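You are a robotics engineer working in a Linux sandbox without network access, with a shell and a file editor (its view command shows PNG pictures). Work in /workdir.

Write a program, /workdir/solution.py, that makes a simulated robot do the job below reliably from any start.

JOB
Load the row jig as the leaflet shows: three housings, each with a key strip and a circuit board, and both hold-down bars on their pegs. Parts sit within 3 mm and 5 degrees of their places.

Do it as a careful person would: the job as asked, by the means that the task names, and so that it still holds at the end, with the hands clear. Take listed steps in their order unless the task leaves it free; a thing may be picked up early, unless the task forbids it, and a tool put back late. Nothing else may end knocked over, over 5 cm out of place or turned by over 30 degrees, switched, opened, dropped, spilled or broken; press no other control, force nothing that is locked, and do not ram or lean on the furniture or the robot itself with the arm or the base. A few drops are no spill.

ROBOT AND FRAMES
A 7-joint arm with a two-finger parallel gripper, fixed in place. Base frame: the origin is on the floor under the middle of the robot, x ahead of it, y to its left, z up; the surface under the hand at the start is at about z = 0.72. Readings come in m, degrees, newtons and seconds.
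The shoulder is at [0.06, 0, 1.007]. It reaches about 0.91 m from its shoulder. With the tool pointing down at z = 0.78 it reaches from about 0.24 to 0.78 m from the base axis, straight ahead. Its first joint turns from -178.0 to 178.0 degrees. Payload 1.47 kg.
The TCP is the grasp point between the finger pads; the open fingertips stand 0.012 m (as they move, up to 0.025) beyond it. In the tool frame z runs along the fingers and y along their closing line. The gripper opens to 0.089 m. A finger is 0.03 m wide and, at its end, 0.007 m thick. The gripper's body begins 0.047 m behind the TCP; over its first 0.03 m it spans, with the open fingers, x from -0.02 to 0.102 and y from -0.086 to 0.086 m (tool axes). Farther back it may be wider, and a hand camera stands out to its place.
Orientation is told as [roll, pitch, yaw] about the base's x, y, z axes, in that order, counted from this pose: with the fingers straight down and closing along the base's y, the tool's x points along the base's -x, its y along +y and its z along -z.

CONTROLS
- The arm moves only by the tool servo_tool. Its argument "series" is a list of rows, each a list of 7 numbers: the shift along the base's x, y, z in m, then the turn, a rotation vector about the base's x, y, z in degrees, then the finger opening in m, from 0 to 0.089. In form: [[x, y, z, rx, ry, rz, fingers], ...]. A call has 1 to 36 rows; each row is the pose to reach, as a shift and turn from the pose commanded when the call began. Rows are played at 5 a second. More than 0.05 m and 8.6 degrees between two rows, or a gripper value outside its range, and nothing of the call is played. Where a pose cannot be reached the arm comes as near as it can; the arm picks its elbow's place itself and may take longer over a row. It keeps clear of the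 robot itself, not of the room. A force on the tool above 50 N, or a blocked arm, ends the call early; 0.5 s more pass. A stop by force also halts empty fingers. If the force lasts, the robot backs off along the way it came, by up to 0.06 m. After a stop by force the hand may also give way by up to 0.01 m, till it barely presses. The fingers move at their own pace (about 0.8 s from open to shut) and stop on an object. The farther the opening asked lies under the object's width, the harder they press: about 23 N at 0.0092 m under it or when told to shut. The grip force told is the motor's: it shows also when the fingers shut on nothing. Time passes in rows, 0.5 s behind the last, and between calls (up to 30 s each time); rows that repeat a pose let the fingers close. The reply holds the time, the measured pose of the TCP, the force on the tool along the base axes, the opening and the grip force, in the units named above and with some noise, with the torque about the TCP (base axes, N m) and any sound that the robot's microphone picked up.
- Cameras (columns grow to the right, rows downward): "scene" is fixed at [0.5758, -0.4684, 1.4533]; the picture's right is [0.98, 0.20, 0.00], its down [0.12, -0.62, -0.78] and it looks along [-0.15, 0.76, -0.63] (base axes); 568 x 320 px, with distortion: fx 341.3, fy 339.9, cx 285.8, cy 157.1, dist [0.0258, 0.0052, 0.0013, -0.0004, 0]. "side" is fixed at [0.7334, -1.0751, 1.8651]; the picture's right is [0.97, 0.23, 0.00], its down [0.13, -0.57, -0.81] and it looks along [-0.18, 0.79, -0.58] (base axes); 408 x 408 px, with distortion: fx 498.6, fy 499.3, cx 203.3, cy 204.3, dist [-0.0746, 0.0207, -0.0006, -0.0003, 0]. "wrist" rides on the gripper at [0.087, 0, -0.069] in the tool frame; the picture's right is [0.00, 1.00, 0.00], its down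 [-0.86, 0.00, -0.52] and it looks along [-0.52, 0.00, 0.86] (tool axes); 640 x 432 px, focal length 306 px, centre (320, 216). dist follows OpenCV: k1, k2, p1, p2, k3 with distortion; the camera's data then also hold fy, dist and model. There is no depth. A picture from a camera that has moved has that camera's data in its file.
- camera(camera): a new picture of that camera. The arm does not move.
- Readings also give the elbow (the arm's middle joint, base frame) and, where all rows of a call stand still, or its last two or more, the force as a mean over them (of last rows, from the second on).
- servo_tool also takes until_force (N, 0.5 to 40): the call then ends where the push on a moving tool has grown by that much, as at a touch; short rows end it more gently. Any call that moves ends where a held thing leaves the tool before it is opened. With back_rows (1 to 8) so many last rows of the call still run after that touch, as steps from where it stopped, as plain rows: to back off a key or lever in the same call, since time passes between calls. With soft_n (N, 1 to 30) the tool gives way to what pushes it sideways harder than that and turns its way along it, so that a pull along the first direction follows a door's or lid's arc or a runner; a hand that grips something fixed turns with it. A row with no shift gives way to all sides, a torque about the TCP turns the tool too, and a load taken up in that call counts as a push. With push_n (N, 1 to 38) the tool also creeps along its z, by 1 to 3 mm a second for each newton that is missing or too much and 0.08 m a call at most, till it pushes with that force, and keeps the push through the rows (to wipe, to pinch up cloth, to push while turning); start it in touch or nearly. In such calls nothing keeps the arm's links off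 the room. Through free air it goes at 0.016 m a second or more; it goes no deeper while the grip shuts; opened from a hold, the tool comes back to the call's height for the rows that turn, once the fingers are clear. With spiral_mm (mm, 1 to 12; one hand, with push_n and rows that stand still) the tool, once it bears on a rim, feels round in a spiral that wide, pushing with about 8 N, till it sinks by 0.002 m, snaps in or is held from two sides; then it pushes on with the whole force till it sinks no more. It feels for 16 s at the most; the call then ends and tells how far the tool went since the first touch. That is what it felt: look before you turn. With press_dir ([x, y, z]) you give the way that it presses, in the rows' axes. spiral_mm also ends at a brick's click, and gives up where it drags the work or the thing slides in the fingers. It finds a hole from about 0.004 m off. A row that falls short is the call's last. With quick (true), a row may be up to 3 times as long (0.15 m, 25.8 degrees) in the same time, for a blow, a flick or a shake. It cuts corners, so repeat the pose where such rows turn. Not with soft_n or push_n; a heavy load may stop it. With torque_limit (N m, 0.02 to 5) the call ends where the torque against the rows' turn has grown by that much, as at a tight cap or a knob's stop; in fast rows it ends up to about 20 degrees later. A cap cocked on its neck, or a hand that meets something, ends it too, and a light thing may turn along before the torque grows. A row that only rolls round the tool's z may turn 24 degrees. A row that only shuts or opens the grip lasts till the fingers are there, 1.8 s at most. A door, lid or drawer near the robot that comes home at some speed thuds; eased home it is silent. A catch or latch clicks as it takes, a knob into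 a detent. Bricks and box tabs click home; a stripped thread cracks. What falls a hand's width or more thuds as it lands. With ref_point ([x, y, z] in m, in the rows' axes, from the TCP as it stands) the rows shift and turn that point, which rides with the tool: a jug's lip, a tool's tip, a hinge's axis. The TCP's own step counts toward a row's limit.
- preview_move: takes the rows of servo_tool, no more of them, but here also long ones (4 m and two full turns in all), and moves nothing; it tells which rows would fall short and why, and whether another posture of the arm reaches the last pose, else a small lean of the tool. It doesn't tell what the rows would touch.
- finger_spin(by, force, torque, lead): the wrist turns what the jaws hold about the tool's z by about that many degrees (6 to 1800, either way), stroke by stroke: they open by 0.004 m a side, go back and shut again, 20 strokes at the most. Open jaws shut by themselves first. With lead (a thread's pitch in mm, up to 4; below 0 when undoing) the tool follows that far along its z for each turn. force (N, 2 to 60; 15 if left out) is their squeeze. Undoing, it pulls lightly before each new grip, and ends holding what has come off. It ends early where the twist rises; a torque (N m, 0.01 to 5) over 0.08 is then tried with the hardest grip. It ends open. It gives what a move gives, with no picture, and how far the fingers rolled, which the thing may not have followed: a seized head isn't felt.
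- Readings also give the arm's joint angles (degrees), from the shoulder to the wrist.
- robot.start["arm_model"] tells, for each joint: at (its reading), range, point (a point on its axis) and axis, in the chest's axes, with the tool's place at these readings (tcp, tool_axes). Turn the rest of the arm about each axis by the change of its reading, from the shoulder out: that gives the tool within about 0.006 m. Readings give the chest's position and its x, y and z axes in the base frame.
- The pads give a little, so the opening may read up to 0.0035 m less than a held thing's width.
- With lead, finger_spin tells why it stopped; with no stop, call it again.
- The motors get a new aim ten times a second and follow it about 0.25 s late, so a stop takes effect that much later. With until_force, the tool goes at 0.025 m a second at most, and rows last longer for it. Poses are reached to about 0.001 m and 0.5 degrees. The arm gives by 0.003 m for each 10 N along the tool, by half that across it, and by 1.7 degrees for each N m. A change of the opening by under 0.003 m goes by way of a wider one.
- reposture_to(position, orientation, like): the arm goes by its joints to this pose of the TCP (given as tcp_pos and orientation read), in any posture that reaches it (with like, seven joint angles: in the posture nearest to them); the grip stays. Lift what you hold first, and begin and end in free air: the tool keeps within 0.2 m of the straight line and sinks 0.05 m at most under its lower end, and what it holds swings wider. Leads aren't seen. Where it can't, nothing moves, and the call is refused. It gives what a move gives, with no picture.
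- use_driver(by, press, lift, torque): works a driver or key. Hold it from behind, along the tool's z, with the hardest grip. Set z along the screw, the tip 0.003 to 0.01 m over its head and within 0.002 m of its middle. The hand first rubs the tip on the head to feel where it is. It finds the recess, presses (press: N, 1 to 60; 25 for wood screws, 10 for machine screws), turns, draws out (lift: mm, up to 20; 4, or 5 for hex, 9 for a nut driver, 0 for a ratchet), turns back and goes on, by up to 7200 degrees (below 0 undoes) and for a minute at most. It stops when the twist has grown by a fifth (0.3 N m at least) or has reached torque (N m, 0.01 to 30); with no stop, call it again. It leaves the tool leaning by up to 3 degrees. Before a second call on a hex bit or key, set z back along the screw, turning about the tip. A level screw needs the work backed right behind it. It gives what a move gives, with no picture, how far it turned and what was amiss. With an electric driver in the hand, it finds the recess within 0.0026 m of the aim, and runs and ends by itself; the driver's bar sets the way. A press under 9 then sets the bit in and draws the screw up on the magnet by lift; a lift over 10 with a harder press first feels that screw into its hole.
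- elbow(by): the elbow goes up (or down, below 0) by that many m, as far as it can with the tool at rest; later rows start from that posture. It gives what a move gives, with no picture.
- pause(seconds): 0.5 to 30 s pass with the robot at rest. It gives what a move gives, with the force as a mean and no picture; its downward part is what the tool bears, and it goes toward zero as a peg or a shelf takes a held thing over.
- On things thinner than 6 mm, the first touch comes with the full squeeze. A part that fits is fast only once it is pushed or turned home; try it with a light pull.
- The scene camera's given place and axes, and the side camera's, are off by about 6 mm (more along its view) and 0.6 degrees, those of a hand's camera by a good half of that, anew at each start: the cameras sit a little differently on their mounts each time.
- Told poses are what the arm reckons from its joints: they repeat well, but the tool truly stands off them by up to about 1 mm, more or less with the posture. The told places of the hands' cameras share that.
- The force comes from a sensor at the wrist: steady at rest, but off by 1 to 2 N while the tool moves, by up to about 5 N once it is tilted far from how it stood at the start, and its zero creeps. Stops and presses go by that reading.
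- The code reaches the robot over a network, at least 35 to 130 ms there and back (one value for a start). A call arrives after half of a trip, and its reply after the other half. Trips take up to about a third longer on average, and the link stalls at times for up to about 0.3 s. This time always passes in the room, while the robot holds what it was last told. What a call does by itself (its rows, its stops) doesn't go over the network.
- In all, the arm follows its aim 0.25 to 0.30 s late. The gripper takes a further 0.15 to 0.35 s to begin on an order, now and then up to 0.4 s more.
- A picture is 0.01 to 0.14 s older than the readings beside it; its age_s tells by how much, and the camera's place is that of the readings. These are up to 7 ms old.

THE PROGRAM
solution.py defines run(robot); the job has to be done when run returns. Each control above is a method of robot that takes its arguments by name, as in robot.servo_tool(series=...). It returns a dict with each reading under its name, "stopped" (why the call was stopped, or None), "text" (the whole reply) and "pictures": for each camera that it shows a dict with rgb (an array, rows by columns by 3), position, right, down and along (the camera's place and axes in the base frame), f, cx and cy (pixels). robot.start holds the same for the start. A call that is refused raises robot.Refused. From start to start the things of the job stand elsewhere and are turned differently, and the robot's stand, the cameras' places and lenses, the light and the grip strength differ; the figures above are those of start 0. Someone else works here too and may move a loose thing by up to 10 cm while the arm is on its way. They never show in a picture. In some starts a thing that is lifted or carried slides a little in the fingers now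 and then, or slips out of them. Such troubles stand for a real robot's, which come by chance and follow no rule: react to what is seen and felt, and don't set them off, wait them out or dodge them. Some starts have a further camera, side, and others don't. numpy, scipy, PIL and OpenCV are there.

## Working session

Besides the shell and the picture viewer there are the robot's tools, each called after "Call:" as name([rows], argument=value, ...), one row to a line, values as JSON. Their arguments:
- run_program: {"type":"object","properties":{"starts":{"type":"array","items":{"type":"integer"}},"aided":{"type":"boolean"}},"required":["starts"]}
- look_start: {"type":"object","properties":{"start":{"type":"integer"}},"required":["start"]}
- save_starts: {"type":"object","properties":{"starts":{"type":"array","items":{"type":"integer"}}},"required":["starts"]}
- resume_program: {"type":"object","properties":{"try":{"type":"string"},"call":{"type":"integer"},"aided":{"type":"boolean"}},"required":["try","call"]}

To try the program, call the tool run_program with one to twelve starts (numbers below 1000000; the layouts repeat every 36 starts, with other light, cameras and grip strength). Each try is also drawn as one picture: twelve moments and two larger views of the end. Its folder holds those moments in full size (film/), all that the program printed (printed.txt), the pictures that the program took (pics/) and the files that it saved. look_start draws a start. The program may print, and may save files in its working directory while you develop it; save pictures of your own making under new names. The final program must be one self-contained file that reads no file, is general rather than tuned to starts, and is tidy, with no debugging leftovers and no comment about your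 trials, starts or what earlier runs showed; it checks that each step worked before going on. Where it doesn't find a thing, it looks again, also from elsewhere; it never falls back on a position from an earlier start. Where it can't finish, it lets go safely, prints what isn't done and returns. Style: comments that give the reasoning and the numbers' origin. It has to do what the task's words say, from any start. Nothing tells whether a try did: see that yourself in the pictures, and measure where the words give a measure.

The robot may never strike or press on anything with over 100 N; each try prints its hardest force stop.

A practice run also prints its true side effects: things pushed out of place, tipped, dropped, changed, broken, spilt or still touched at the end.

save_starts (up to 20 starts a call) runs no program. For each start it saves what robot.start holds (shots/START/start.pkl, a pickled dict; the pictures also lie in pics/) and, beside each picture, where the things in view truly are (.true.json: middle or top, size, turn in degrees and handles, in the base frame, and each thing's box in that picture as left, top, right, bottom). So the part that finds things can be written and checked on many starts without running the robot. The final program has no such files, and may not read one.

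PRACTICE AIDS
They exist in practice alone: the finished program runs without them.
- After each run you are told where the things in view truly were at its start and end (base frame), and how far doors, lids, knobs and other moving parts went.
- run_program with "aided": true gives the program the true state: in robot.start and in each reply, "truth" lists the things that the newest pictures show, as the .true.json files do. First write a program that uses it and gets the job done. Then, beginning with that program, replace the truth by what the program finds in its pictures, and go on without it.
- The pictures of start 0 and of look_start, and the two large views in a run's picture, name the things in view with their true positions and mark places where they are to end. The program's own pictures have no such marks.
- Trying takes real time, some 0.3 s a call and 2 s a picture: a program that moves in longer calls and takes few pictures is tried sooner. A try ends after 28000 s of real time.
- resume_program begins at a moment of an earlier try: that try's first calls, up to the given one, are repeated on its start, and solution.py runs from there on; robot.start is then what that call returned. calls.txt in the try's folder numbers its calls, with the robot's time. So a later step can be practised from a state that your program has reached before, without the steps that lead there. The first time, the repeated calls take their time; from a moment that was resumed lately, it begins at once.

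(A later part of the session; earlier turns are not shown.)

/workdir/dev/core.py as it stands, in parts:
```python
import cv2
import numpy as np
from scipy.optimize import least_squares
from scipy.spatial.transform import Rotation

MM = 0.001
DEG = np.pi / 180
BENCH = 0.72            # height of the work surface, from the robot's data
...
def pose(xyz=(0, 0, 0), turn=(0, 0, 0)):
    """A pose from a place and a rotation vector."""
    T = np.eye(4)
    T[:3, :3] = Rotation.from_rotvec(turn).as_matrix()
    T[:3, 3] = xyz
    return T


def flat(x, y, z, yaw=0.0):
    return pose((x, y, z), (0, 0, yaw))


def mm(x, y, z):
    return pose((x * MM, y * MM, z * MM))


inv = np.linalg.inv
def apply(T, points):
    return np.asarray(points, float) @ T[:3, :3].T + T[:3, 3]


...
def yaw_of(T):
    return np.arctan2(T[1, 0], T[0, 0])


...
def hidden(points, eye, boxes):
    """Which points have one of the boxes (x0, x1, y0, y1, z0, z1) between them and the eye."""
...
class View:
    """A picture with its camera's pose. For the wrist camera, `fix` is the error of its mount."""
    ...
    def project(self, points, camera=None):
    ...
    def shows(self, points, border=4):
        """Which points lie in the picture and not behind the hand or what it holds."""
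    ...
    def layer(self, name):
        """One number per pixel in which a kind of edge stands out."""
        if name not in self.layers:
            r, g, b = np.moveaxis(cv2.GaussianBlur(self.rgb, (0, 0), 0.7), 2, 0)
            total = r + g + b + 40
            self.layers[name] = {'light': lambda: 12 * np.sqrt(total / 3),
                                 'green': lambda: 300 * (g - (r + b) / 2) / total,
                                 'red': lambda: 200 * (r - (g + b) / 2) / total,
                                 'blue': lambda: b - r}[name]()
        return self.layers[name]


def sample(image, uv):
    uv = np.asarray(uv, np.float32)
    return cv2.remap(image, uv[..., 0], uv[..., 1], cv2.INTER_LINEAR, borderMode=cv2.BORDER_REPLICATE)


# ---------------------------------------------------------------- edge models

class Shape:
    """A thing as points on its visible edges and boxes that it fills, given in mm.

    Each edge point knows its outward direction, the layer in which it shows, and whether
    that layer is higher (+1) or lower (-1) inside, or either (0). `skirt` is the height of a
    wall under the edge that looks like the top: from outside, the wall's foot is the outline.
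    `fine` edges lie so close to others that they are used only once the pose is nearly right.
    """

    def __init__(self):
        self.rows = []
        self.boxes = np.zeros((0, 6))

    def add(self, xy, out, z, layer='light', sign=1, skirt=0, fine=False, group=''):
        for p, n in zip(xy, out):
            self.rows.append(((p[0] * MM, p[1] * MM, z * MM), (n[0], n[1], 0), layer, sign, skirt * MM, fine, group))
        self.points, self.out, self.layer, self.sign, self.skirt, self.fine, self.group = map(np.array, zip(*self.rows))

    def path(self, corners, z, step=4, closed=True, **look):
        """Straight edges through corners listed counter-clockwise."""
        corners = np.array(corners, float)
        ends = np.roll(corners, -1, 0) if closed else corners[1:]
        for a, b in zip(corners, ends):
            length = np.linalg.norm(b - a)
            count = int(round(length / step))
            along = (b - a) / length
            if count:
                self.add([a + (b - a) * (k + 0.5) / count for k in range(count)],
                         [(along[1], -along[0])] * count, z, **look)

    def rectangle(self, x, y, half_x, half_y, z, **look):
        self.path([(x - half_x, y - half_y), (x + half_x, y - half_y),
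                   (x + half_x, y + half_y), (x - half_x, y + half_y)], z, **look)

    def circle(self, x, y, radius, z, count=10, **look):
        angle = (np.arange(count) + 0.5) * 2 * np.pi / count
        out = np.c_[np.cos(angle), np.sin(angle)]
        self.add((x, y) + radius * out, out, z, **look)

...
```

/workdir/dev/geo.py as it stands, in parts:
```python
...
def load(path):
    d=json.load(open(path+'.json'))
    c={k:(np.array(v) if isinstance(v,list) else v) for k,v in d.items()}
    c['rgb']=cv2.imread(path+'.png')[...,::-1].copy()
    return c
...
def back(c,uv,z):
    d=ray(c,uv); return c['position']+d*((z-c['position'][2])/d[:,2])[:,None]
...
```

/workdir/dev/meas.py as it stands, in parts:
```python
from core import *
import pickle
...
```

View /workdir/view/a.png

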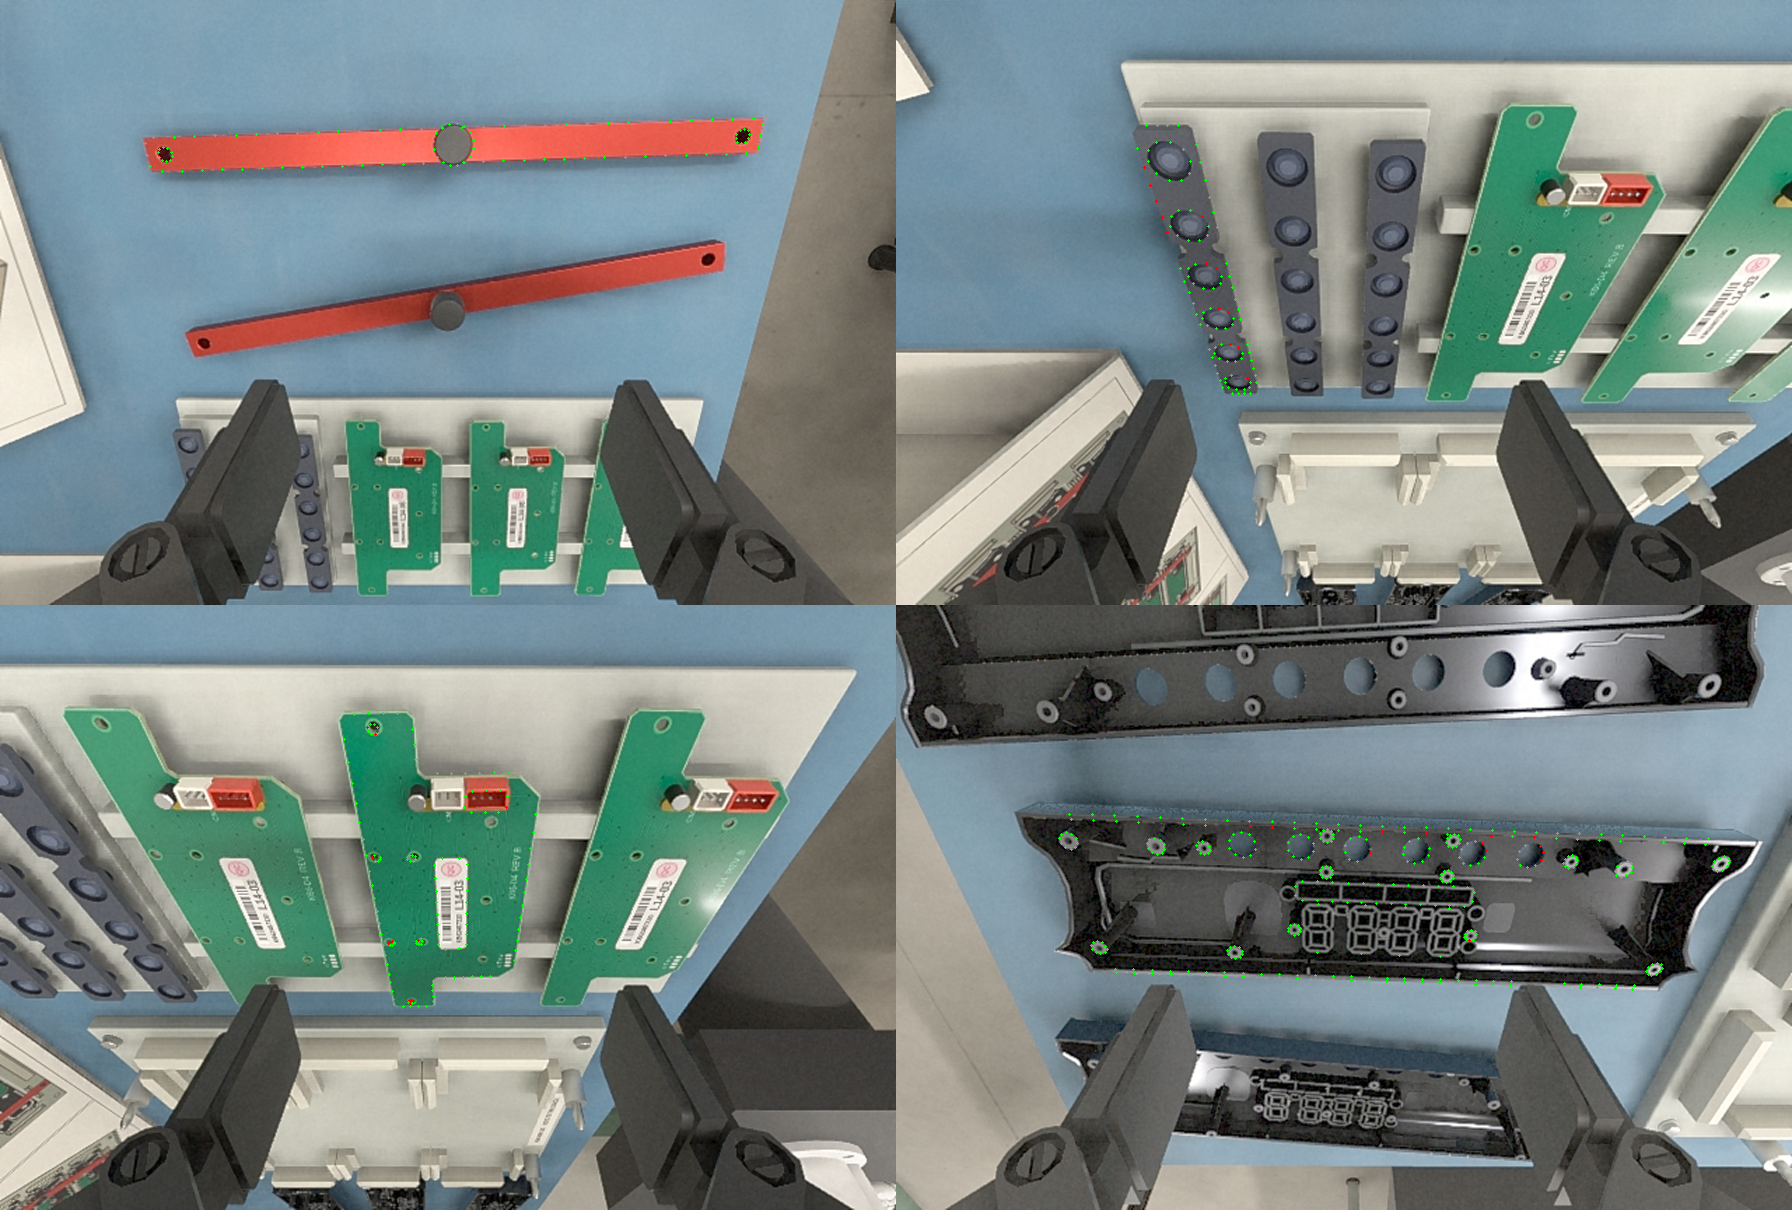

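```bash
cd /workdir/dev; cp core.py core_meas.py; sed -i 's/from core import/from core_meas import/' meas.py; python3 - <<'EOF'
s=open('core.py').read()
s=s[:s.index('# ---------------------------------------------------------------- edge models')]
s=s.replace("from scipy.optimize import least_squares\n","").replace("import cv2\n","from collections import namedtuple\n\nimport cv2\n")
s=s.replace("""'red': lambda: 200 * (r - (g + b) / 2) / total,""","""'red': lambda: r - (g + b) / 2,""")
s+='''# ---------------------------------------------------------------- edge models

ROUGH, FINE = 1, 2      # an edge serves to find a thing from afar, to measure it closely, or both


class Shape:
    """A thing as points on its visible edges, and boxes that it fills; given in mm.

    Each edge point knows its outward direction, the layer in which it shows, and whether that
    layer is higher (+1) or lower (-1) inside, or either (0). `skirt` is the height of a wall
    under the edge that looks like the top: seen from outside, the wall's foot is the outline.
    """

    def __init__(self):
        self.rows = []
        self.boxes = np.zeros((0, 6))

    def add(self, xy, out, z, layer='light', sign=1, skirt=0, use=ROUGH | FINE):
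        for p, n in zip(xy, out):
            self.rows.append(((p[0] * MM, p[1] * MM, z * MM), (n[0], n[1], 0), layer, sign, skirt * MM, use))
        self.points, self.out, self.layer, self.sign, self.skirt, self.use = map(np.array, zip(*self.rows))

    def path(self, corners, z, step=5, **look):
        """Straight edges through corners that are listed counter-clockwise."""
        corners = np.array(corners, float)
        for a, b in zip(corners, corners[1:]):
            length = np.linalg.norm(b - a)
            count = max(1, round(length / step))
            out = (b - a)[::-1] * (1, -1) / length
            self.add([a + (b - a) * (k + 0.5) / count for k in range(count)], [out] * count, z, **look)

    def rectangle(self, x, y, half_x, half_y, z, **look):
        self.path([(x + i * half_x, y + j * half_y) for i, j in ((-1, -1), (1, -1), (1, 1), (-1, 1), (-1, -1))],
                  z, **look)

    def circle(self, x, y, radius, z, count=10, use=FINE, **look):
        angle = (np.arange(count) + 0.5) * 2 * np.pi / count
        out = np.c_[np.cos(angle), np.sin(angle)]
        self.add((x, y) + radius * out, out, z, use=use, **look)

    def solid(self, x, y, half_x, half_y, z0, z1):
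        self.boxes = np.vstack([self.boxes, np.array([x - half_x, x + half_x, y - half_y, y + half_y, z0, z1]) * MM])


def jig_shape():
    """Origin: on the bench under the middle nest; y points away from the label, to the back."""
    s = Shape()
    s.rectangle(0, -0.8, 151.8, 152.8, 10.2, step=10, layer='blue', sign=-1, skirt=10)
    s.rectangle(0, -144.1, 60, 9, 10.8, step=8, use=FINE)
    for side in (-1, 1):
        guides = [(side * 137.8, y + 1.2, 5.2, 32) for y in (-88, 0, 88)]
        guides += [(side * 94, y, 22, half) for y, half in ((-127.5, 4.2), (-44, 8.6), (44, 8.6), (127.5, 4.2))]
        for x, y, half_x, half_y in guides:
            s.rectangle(x, y, half_x, half_y, 24.8, step=10, use=FINE)
            s.solid(x, y, half_x - 0.5, half_y - 0.5, 10, 24.3)
        for y in (-143.7, 142.1):
            s.circle(side * 93.5, y, 7, 31.2, sign=0)
            s.solid(side * 93.5, y, 4.5, 4.5, 10, 30)
    return s


def housing_shape():
    """Origin: under the middle; the row of key holes lies toward +y."""
    s = Shape()
    end = [(122, -34.5), (124, -26), (131, -22), (123, -10), (121, 0), (122, 12), (130, 24), (130, 34.5)]
    s.path(end + [(-x, y) for x, y in end[::-1]] + end[:1], 20, step=10, sign=-1, use=ROUGH)
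    for side in (-1, 1):
        s.path([(-115 * side, -32.8 * side), (115 * side, -32.8 * side)], 19.7, step=10, sign=-1, use=FINE)
        for x, y in ((23.2, 28.3), (23.2, 13.8), (69, 21.8)):       # the bosses that bear the board
            s.circle(side * x, y, 2.55, 14.4)
        s.solid(0, side * 33.6, 125, 0.5, 0, 19)
    for x, y in ((-35.7, -12.6), (37.2, -12.6)):
        s.circle(x, y, 2.55, 14.4)
    for x, y, z in ((-109.7, 27.7, 27.3), (-79.8, 27.8, 29.3), (79.1, 25.9, 29.6), (118.2, 26.4, 22.6),
                    (107.4, -16.6, 28.5), (-107.9, -13.6, 30.1), (-56.7, -13.6, 30.4)):      # tall posts
        s.circle(x, y, 2.85, z)
    s.path([(35, 8.4), (-35, 8.4)], 12.1, use=FINE)                 # the display's frame
    return s


def strip_shape():
    """Origin: level with the tips of the keys, which point down."""
    s = Shape()
    for side in (-1, 1):
        for a, b in ((-63, -28), (-18, 18), (28, 63)):              # the edge between the notches
            s.path([(side * a, -side * 8), (side * b, -side * 8)], 8.7, sign=-1, skirt=3)
        s.path([(side * 65.6, -side * 6), (side * 65.6, side * 6)], 8.7, step=3, sign=-1, skirt=3)
        for x in (11.4, 33.45, 56.1):                               # the hollows behind the keys
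            s.circle(side * x, 0, 6.15, 8.8, count=12, sign=-1)
    s.solid(0, 0, 64, 6.5, 6, 8.2)
    return s


def board_shape():
    """Origin: in the top face; the wings lie toward +y, the connectors toward +x."""
    s = Shape()
    for line in ([(70, 29.05), (-70, 29.05)], [(-40, -29.05), (44, -29.05)], [(73.5, 11), (73.5, 27)],
                 [(-73.5, 27), (-73.5, 11)], [(-71, 9.1), (-53, 9.1)], [(58, 9.1), (71, 9.1)],
                 [(-48.5, 5), (-48.5, -21)]):
        s.path(line, 0, layer='green')
    s.rectangle(-2.2, -1, 25.2, 5.95, 0.3, layer='green', sign=-1)   # the label
    for side in (-1, 1):
        s.circle(side * 69.15, 20.3, 1.5, 0, count=6, layer='green', sign=-1)
    s.rectangle(49.4, -11.5, 3.5, 6.3, 6.8, layer='red', use=FINE)  # the red connector
    s.solid(49.5, -3, 2.7, 14.5, 0.3, 6.2)
    s.solid(0, 0, 47, 28, -1.5, -0.3)
    s.solid(0, 19, 72, 9, -1.5, -0.3)
    return s


def bar_shape():
    """Origin: under the knob; x along the bar."""
    s = Shape()
    for side in (-1, 1):
        for a, b in ((-150, -14), (14, 150)):
            s.path([(side * a, -side * 7.9), (side * b, -side * 7.9)], 10, step=8, layer='red')
        s.path([(side * 151.8, -side * 6), (side * 151.8, side * 6)], 10, step=3, layer='red')
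        s.circle(side * 143, 0, 3.4, 10, layer='red', sign=-1)
    s.circle(0, 0, 8.9, 29.8, count=16, sign=0)
    s.solid(0, 0, 7, 7, 11, 29)
    s.solid(0, 0, 151, 7, 0, 9.5)
    return s


# ---------------------------------------------------------------- finding and measuring

def match_edges(shape, T, view, span, use):
    """Looks across each visible edge point, `span` pixels either way, for the picture's edge.
    Gives the points, their normals in the picture, the edges found and how clear these are."""
    eye = apply(inv(T), view.camera[:3, 3])
    points = shape.points.copy()
    points[:, 2] -= shape.skirt * (((eye - points) * shape.out).sum(1) > 0)
    seen = (shape.use & use > 0) & view.shows(apply(T, points)) & ~hidden(points, eye, shape.boxes)
    points, out, layer, sign = points[seen], shape.out[seen], shape.layer[seen], shape.sign[seen, None]
    uv = view.project(apply(T, points))
    along = view.project(apply(T, points + np.cross((0, 0, 0.1 * MM), out))) - uv
    along /= np.linalg.norm(along, axis=1, keepdims=True) + 1e-12
    normal = along[:, ::-1] * (1, -1)
    normal *= np.sign(((view.project(apply(T, points + 0.1 * MM * out)) - uv) * normal).sum(1, keepdims=True))
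    steps = np.arange(-np.ceil(span) - 1.5, np.ceil(span) + 1.6, 0.5)
    profile = np.zeros((len(points), len(steps)))
    for name in set(layer):
        mine = layer == name
        line = uv[mine, None] + normal[mine, None] * steps[:, None]
        profile[mine] = np.mean([sample(view.layer(name), line + k * along[mine, None]) for k in (-1.2, 0, 1.2)], 0)
    fall = (profile[:, :-4] - profile[:, 4:]) / 2
    fall = np.where(sign == 0, np.abs(fall), fall * sign)
    left, mid, right, steps = fall[:, :-2], fall[:, 1:-1], fall[:, 2:], steps[3:-3]
    # Of several edges a strong and near one wins; the root keeps a far, glaring one from winning.
    merit = np.sqrt(np.maximum(mid, 0)) * ((mid >= left) & (mid > right)) * np.exp(-0.7 * (steps / span) ** 2)
    rows, best = np.arange(len(points)), merit.argmax(1)
    a, b, c = left[rows, best], mid[rows, best], right[rows, best]
    offset = steps[best] + 0.25 * np.clip((a - c) / np.minimum(a - 2 * b + c, -1e-6), -1, 1)
    # Grain gives slopes of about 1 a pixel; from 4 on an edge counts fully.
    clear = np.clip((b - 1.0) / 3.0, 0, 1) * (merit[rows, best] > 0)
    return points, normal, uv + normal * offset[:, None], clear


# score: the share of the visible edge points that lie on an edge; seen: how many of all are visible
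Fit = namedtuple('Fit', 'pose score seen')

# How far a pose may be from its guess (one sigma): shifts along and turns about the thing's own axes.
LYING = np.array([10 * MM, 10 * MM, 0.5 * MM, 0.2 * DEG, 0.2 * DEG, 5 * DEG])
LOOSE = np.array([10 * MM, 10 * MM, 5 * MM, 5 * DEG, 5 * DEG, 5 * DEG])
# The stated error of the hand camera's mount, which is largest along its view.
MOUNT_SLACK = np.array([3 * MM, 3 * MM, 8 * MM, 0.4 * DEG, 0.4 * DEG, 0.4 * DEG])


def fit(shape, guess, views, slack=LYING, spans=((6, ROUGH), (3, ROUGH), (3, FINE), (2, FINE), (1.5, FINE)),
        mount=False):
    """Moves the shape from the guess until its edges lie on those in the pictures, searching in ever
    narrower spans. With `mount` the views' common mounting error is fitted too, and set in them."""
    slack = np.r_[slack, MOUNT_SLACK] if mount else slack
    x = np.zeros(len(slack))        # in sigmas

    def state(x):
        d = x * slack
        return guess @ pose(d[:3], d[3:6]), [v.told @ pose(d[6:9], d[9:]) if mount else v.camera for v in views]

    def misses(x):
        T, cameras = state(x)
        return np.concatenate([((view.project(apply(T, points), camera) - found) * normal).sum(1)
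                               for view, camera, (points, normal, found, _) in zip(views, cameras, matches)])

    for span, use in spans:
        matches = [match_edges(shape, state(x)[0], view, span, use) for view in views]
        clear = np.concatenate([m[3] for m in matches])
        if len(clear) < 10:
            return Fit(guess, 0.0, 0.0)
        miss = misses(x)
        slope = np.array([misses(x + 1e-3 * e) - miss for e in np.eye(len(x))]).T / 1e-3
        step = np.zeros(len(x))
        for scale in span * np.array([1, 0.6, 0.4, 0.3, 0.3]):
            # Neighbouring points err alike, so each counts as if it were good to only a pixel.
            weight = clear / (1 + ((miss + slope @ step) / scale) ** 2) ** 2
            step = np.linalg.solve(slope.T * weight @ slope + np.eye(len(x)), -slope.T * weight @ miss - x)
        x = x + step
        T, cameras = state(x)
        for view, camera in zip(views, cameras):
            view.camera = camera
    score = np.mean(np.minimum(2 * clear, 1) * (np.abs(misses(x)) < 1))
    return Fit(T, score, len(clear) / np.count_nonzero(shape.use & use))


def search(shape, views, frame, half_size, yaws, cell, count):
    """Rough places of a shape that lies level in the plane of `frame`, within `half_size` of its origin.
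    The pictures are laid flat at the height of the shape's outline, and the outline is tried at every
    cell and yaw against their edge directions. Gives (score, pose) for the best places."""
    rough = shape.use & ROUGH > 0
    points, out, layers = shape.points[rough], shape.out[rough] * shape.sign[rough, None], shape.layer[rough]
    margin = int(np.linalg.norm(points[:, :2], axis=1).max() / cell) + 2
    nx, ny = (np.array(half_size) / cell).astype(int)
    x, y = np.meshgrid(np.arange(-nx - margin, nx + margin + 1), np.arange(-ny - margin, ny + margin + 1))
    grid = apply(frame, np.stack([x * cell, y * cell, np.full(x.shape, np.median(points[:, 2]))], -1))
    fields, total = {name: np.zeros((2,) + x.shape, np.float32) for name in set(layers)}, 1e-4
    for view in views:
        coarse = grid[::4, ::4]
        seen = view.shows(coarse.reshape(-1, 3)).reshape(coarse.shape[:2]).astype(np.uint8)
        seen = cv2.erode(np.kron(seen, np.ones((4, 4), np.uint8))[:x.shape[0], :x.shape[1]], np.ones((5, 5)))
        ray = view.camera[:3, 3] - grid
        weight = seen * (ray[..., 2] / np.linalg.norm(ray, axis=2)) ** 4    # steep views distort least
        total = total + weight
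        for name, field in fields.items():
            image = cv2.GaussianBlur(sample(view.layer(name), view.project(grid)), (0, 0), 0.8)
            rise = np.array(np.gradient(image)[::-1])
            field -= weight * rise / (np.hypot(*rise) + 4)                  # direction counts, not contrast
    fields = {name: [cv2.GaussianBlur((f / total).astype(np.float32), (0, 0), 0.8) for f in field]
              for name, field in fields.items()}
    best = np.full((2 * ny + 1, 2 * nx + 1), -1e9, np.float32)
    best_yaw = np.zeros(best.shape)
    for yaw in yaws:
        turn = flat(0, 0, 0, yaw)
        score = np.zeros_like(best)
        for (i, j, _), n, name in zip(np.rint(apply(turn, points) / cell).astype(int) + margin, apply(turn, out), layers):
            for axis in (0, 1):
                score = cv2.scaleAdd(fields[name][axis][j:j + 2 * ny + 1, i:i + 2 * nx + 1], n[axis], score)
        best_yaw[score > best] = yaw
        best = np.maximum(best, score)
    found = []
    for _ in range(count):
        j, i = np.unravel_index(best.argmax(), best.shape)
        T = flat((i - nx) * cell, (j - ny) * cell, 0, best_yaw[j, i])
        found.append((best[j, i] / len(points), frame @ T))
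        # Another of the same kind can't have its middle inside this one.
        taken = apply(T, cv2.boxPoints(cv2.minAreaRect(np.float32(points[:, :2]))) @ np.eye(2, 3))
        cv2.fillConvexPoly(best, np.int32(taken[:, :2] / cell + (nx, ny)), -1e9)
    return found
'''
open('core.py','w').write(s)
EOF
cat > t1.py <<'EOF'
from core import *
import pickle,json,glob,time
J=jig_shape()
for i in range(36):
    s=pickle.load(open(f'../shots/{i}/start.pkl','rb'))
    th={}
    for f in glob.glob(f'../shots/{i}/pics/*.true.json'):
        for t in json.load(open(f))['things']: th[(t['name'],tuple(t['centre']))]=t
    b=sorted([t for k,t in th.items() if 'strip' in k[0]],key=lambda t:np.hypot(*t['centre'][:2]))[1]
    yaw=(b['yaw']+0.5)*DEG; c=apply(flat(*b['centre'],yaw),[-0.262,-0.108,0])
    t0=time.time()
    v=View(s['pictures']['scene'])
    r=search(J,[v],flat(0.2,0,BENCH),(0.6,0.8),np.arange(0,90,3)*DEG,0.006,3)
    print(i,[(round(float(a),2),int(1000*np.linalg.norm(T[:2,3]-c[:2])),int((yaw_of(T)/DEG-yaw/DEG+45)%90-45)) for a,T in r],round(time.time()-t0,2))
EOF
python3 t1.py
```

```text
0 [(0.64, 17, 0), (0.36, 231, 3), (0.36, 340, 0)] 0.1
1 [(0.65, 9, -1), (0.38, 242, -1), (0.33, 355, 1)] 0.11
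2 [(0.71, 11, -2), (0.41, 240, 0), (0.26, 145, -5)] 0.1
3 [(0.71, 16, 0), (0.44, 270, 0), (0.43, 230, 0)] 0.1
4 [(0.56, 12, 0), (0.41, 230, 2), (0.31, 500, 0)] 0.1
5 [(0.58, 19, 2), (0.42, 242, 2), (0.34, 357, 5)] 0.1
6 [(0.65, 15, 0), (0.49, 322, 0), (0.33, 166, 0)] 0.1
7 [(0.67, 36, 0), (0.45, 209, 3), (0.31, 185, 0)] 0.1
8 [(0.67, 38, -1), (0.43, 154, 1), (0.38, 309, -1)] 0.1
9 [(0.66, 2, 0), (0.44, 231, 3), (0.3, 509, 0)] 0.1
10 [(0.67, 3, -2), (0.39, 226, -2), (0.29, 510, -2)] 0.1
11 [(0.69, 25, 0), (0.44, 193, 0), (0.37, 378, 0)] 0.1
12 [(0.68, 29, -1), (0.42, 170, -1), (0.34, 366, -1)] 0.1
13 [(0.68, 27, 2), (0.41, 196, 0), (0.28, 151, 2)] 0.1
14 [(0.68, 17, -8), (0.42, 190, -2), (0.33, 369, -8)] 0.1
15 [(0.74, 17, 2), (0.41, 181, 2), (0.36, 346, 0)] 0.1
16 [(0.58, 29, 0), (0.43, 259, 0), (0.3, 338, 0)] 0.1
17 [(0.59, 30, 0), (0.41, 262, 0), (0.34, 533, 0)] 0.1
18 [(0.64, 15, 1), (0.39, 240, 4), (0.27, 520, 4)] 0.1
19 [(0.66, 24, 1), (0.4, 200, -1), (0.32, 332, 1)] 0.1
20 [(0.6, 34, 0), (0.4, 300, 0), (0.39, 148, 0)] 0.1
21 [(0.67, 36, 0), (0.42, 247, 6), (0.36, 261, -2)] 0.1
22 [(0.54, 55, 2), (0.45, 258, 2), (0.35, 523, 2)] 0.1
23 [(0.64, 24, 2), (0.39, 272, 5), (0.34, 262, 2)] 0.1
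24 [(0.67, 23, 1), (0.43, 246, 1), (0.36, 264, 1)] 0.1
25 [(0.58, 22, 1), (0.39, 254, 4), (0.31, 525, -1)] 0.1
26 [(0.6, 14, 0), (0.43, 245, 0), (0.34, 263, -3)] 0.1
27 [(0.51, 50, 3), (0.42, 278, 0), (0.28, 648, -8)] 0.1
28 [(0.72, 65, 3), (0.5, 310, 3), (0.42, 322, 3)] 0.1
29 [(0.68, 30, 2), (0.43, 181, 0), (0.32, 404, 8)] 0.1
30 [(0.69, 15, 0), (0.35, 223, 0), (0.26, 336, 0)] 0.1
31 [(0.71, 11, 0), (0.41, 189, 0), (0.39, 346, 2)] 0.1
32 [(0.62, 33, 0), (0.33, 222, 0), (0.33, 286, 3)] 0.1
33 [(0.68, 15, 0), (0.4, 236, -2), (0.29, 338, 0)] 0.1
34 [(0.71, 33, 0), (0.34, 184, 0), (0.31, 278, 0)] 0.1
35 [(0.7, 31, -3), (0.51, 320, 0), (0.34, 382, -3)] 0.1
```

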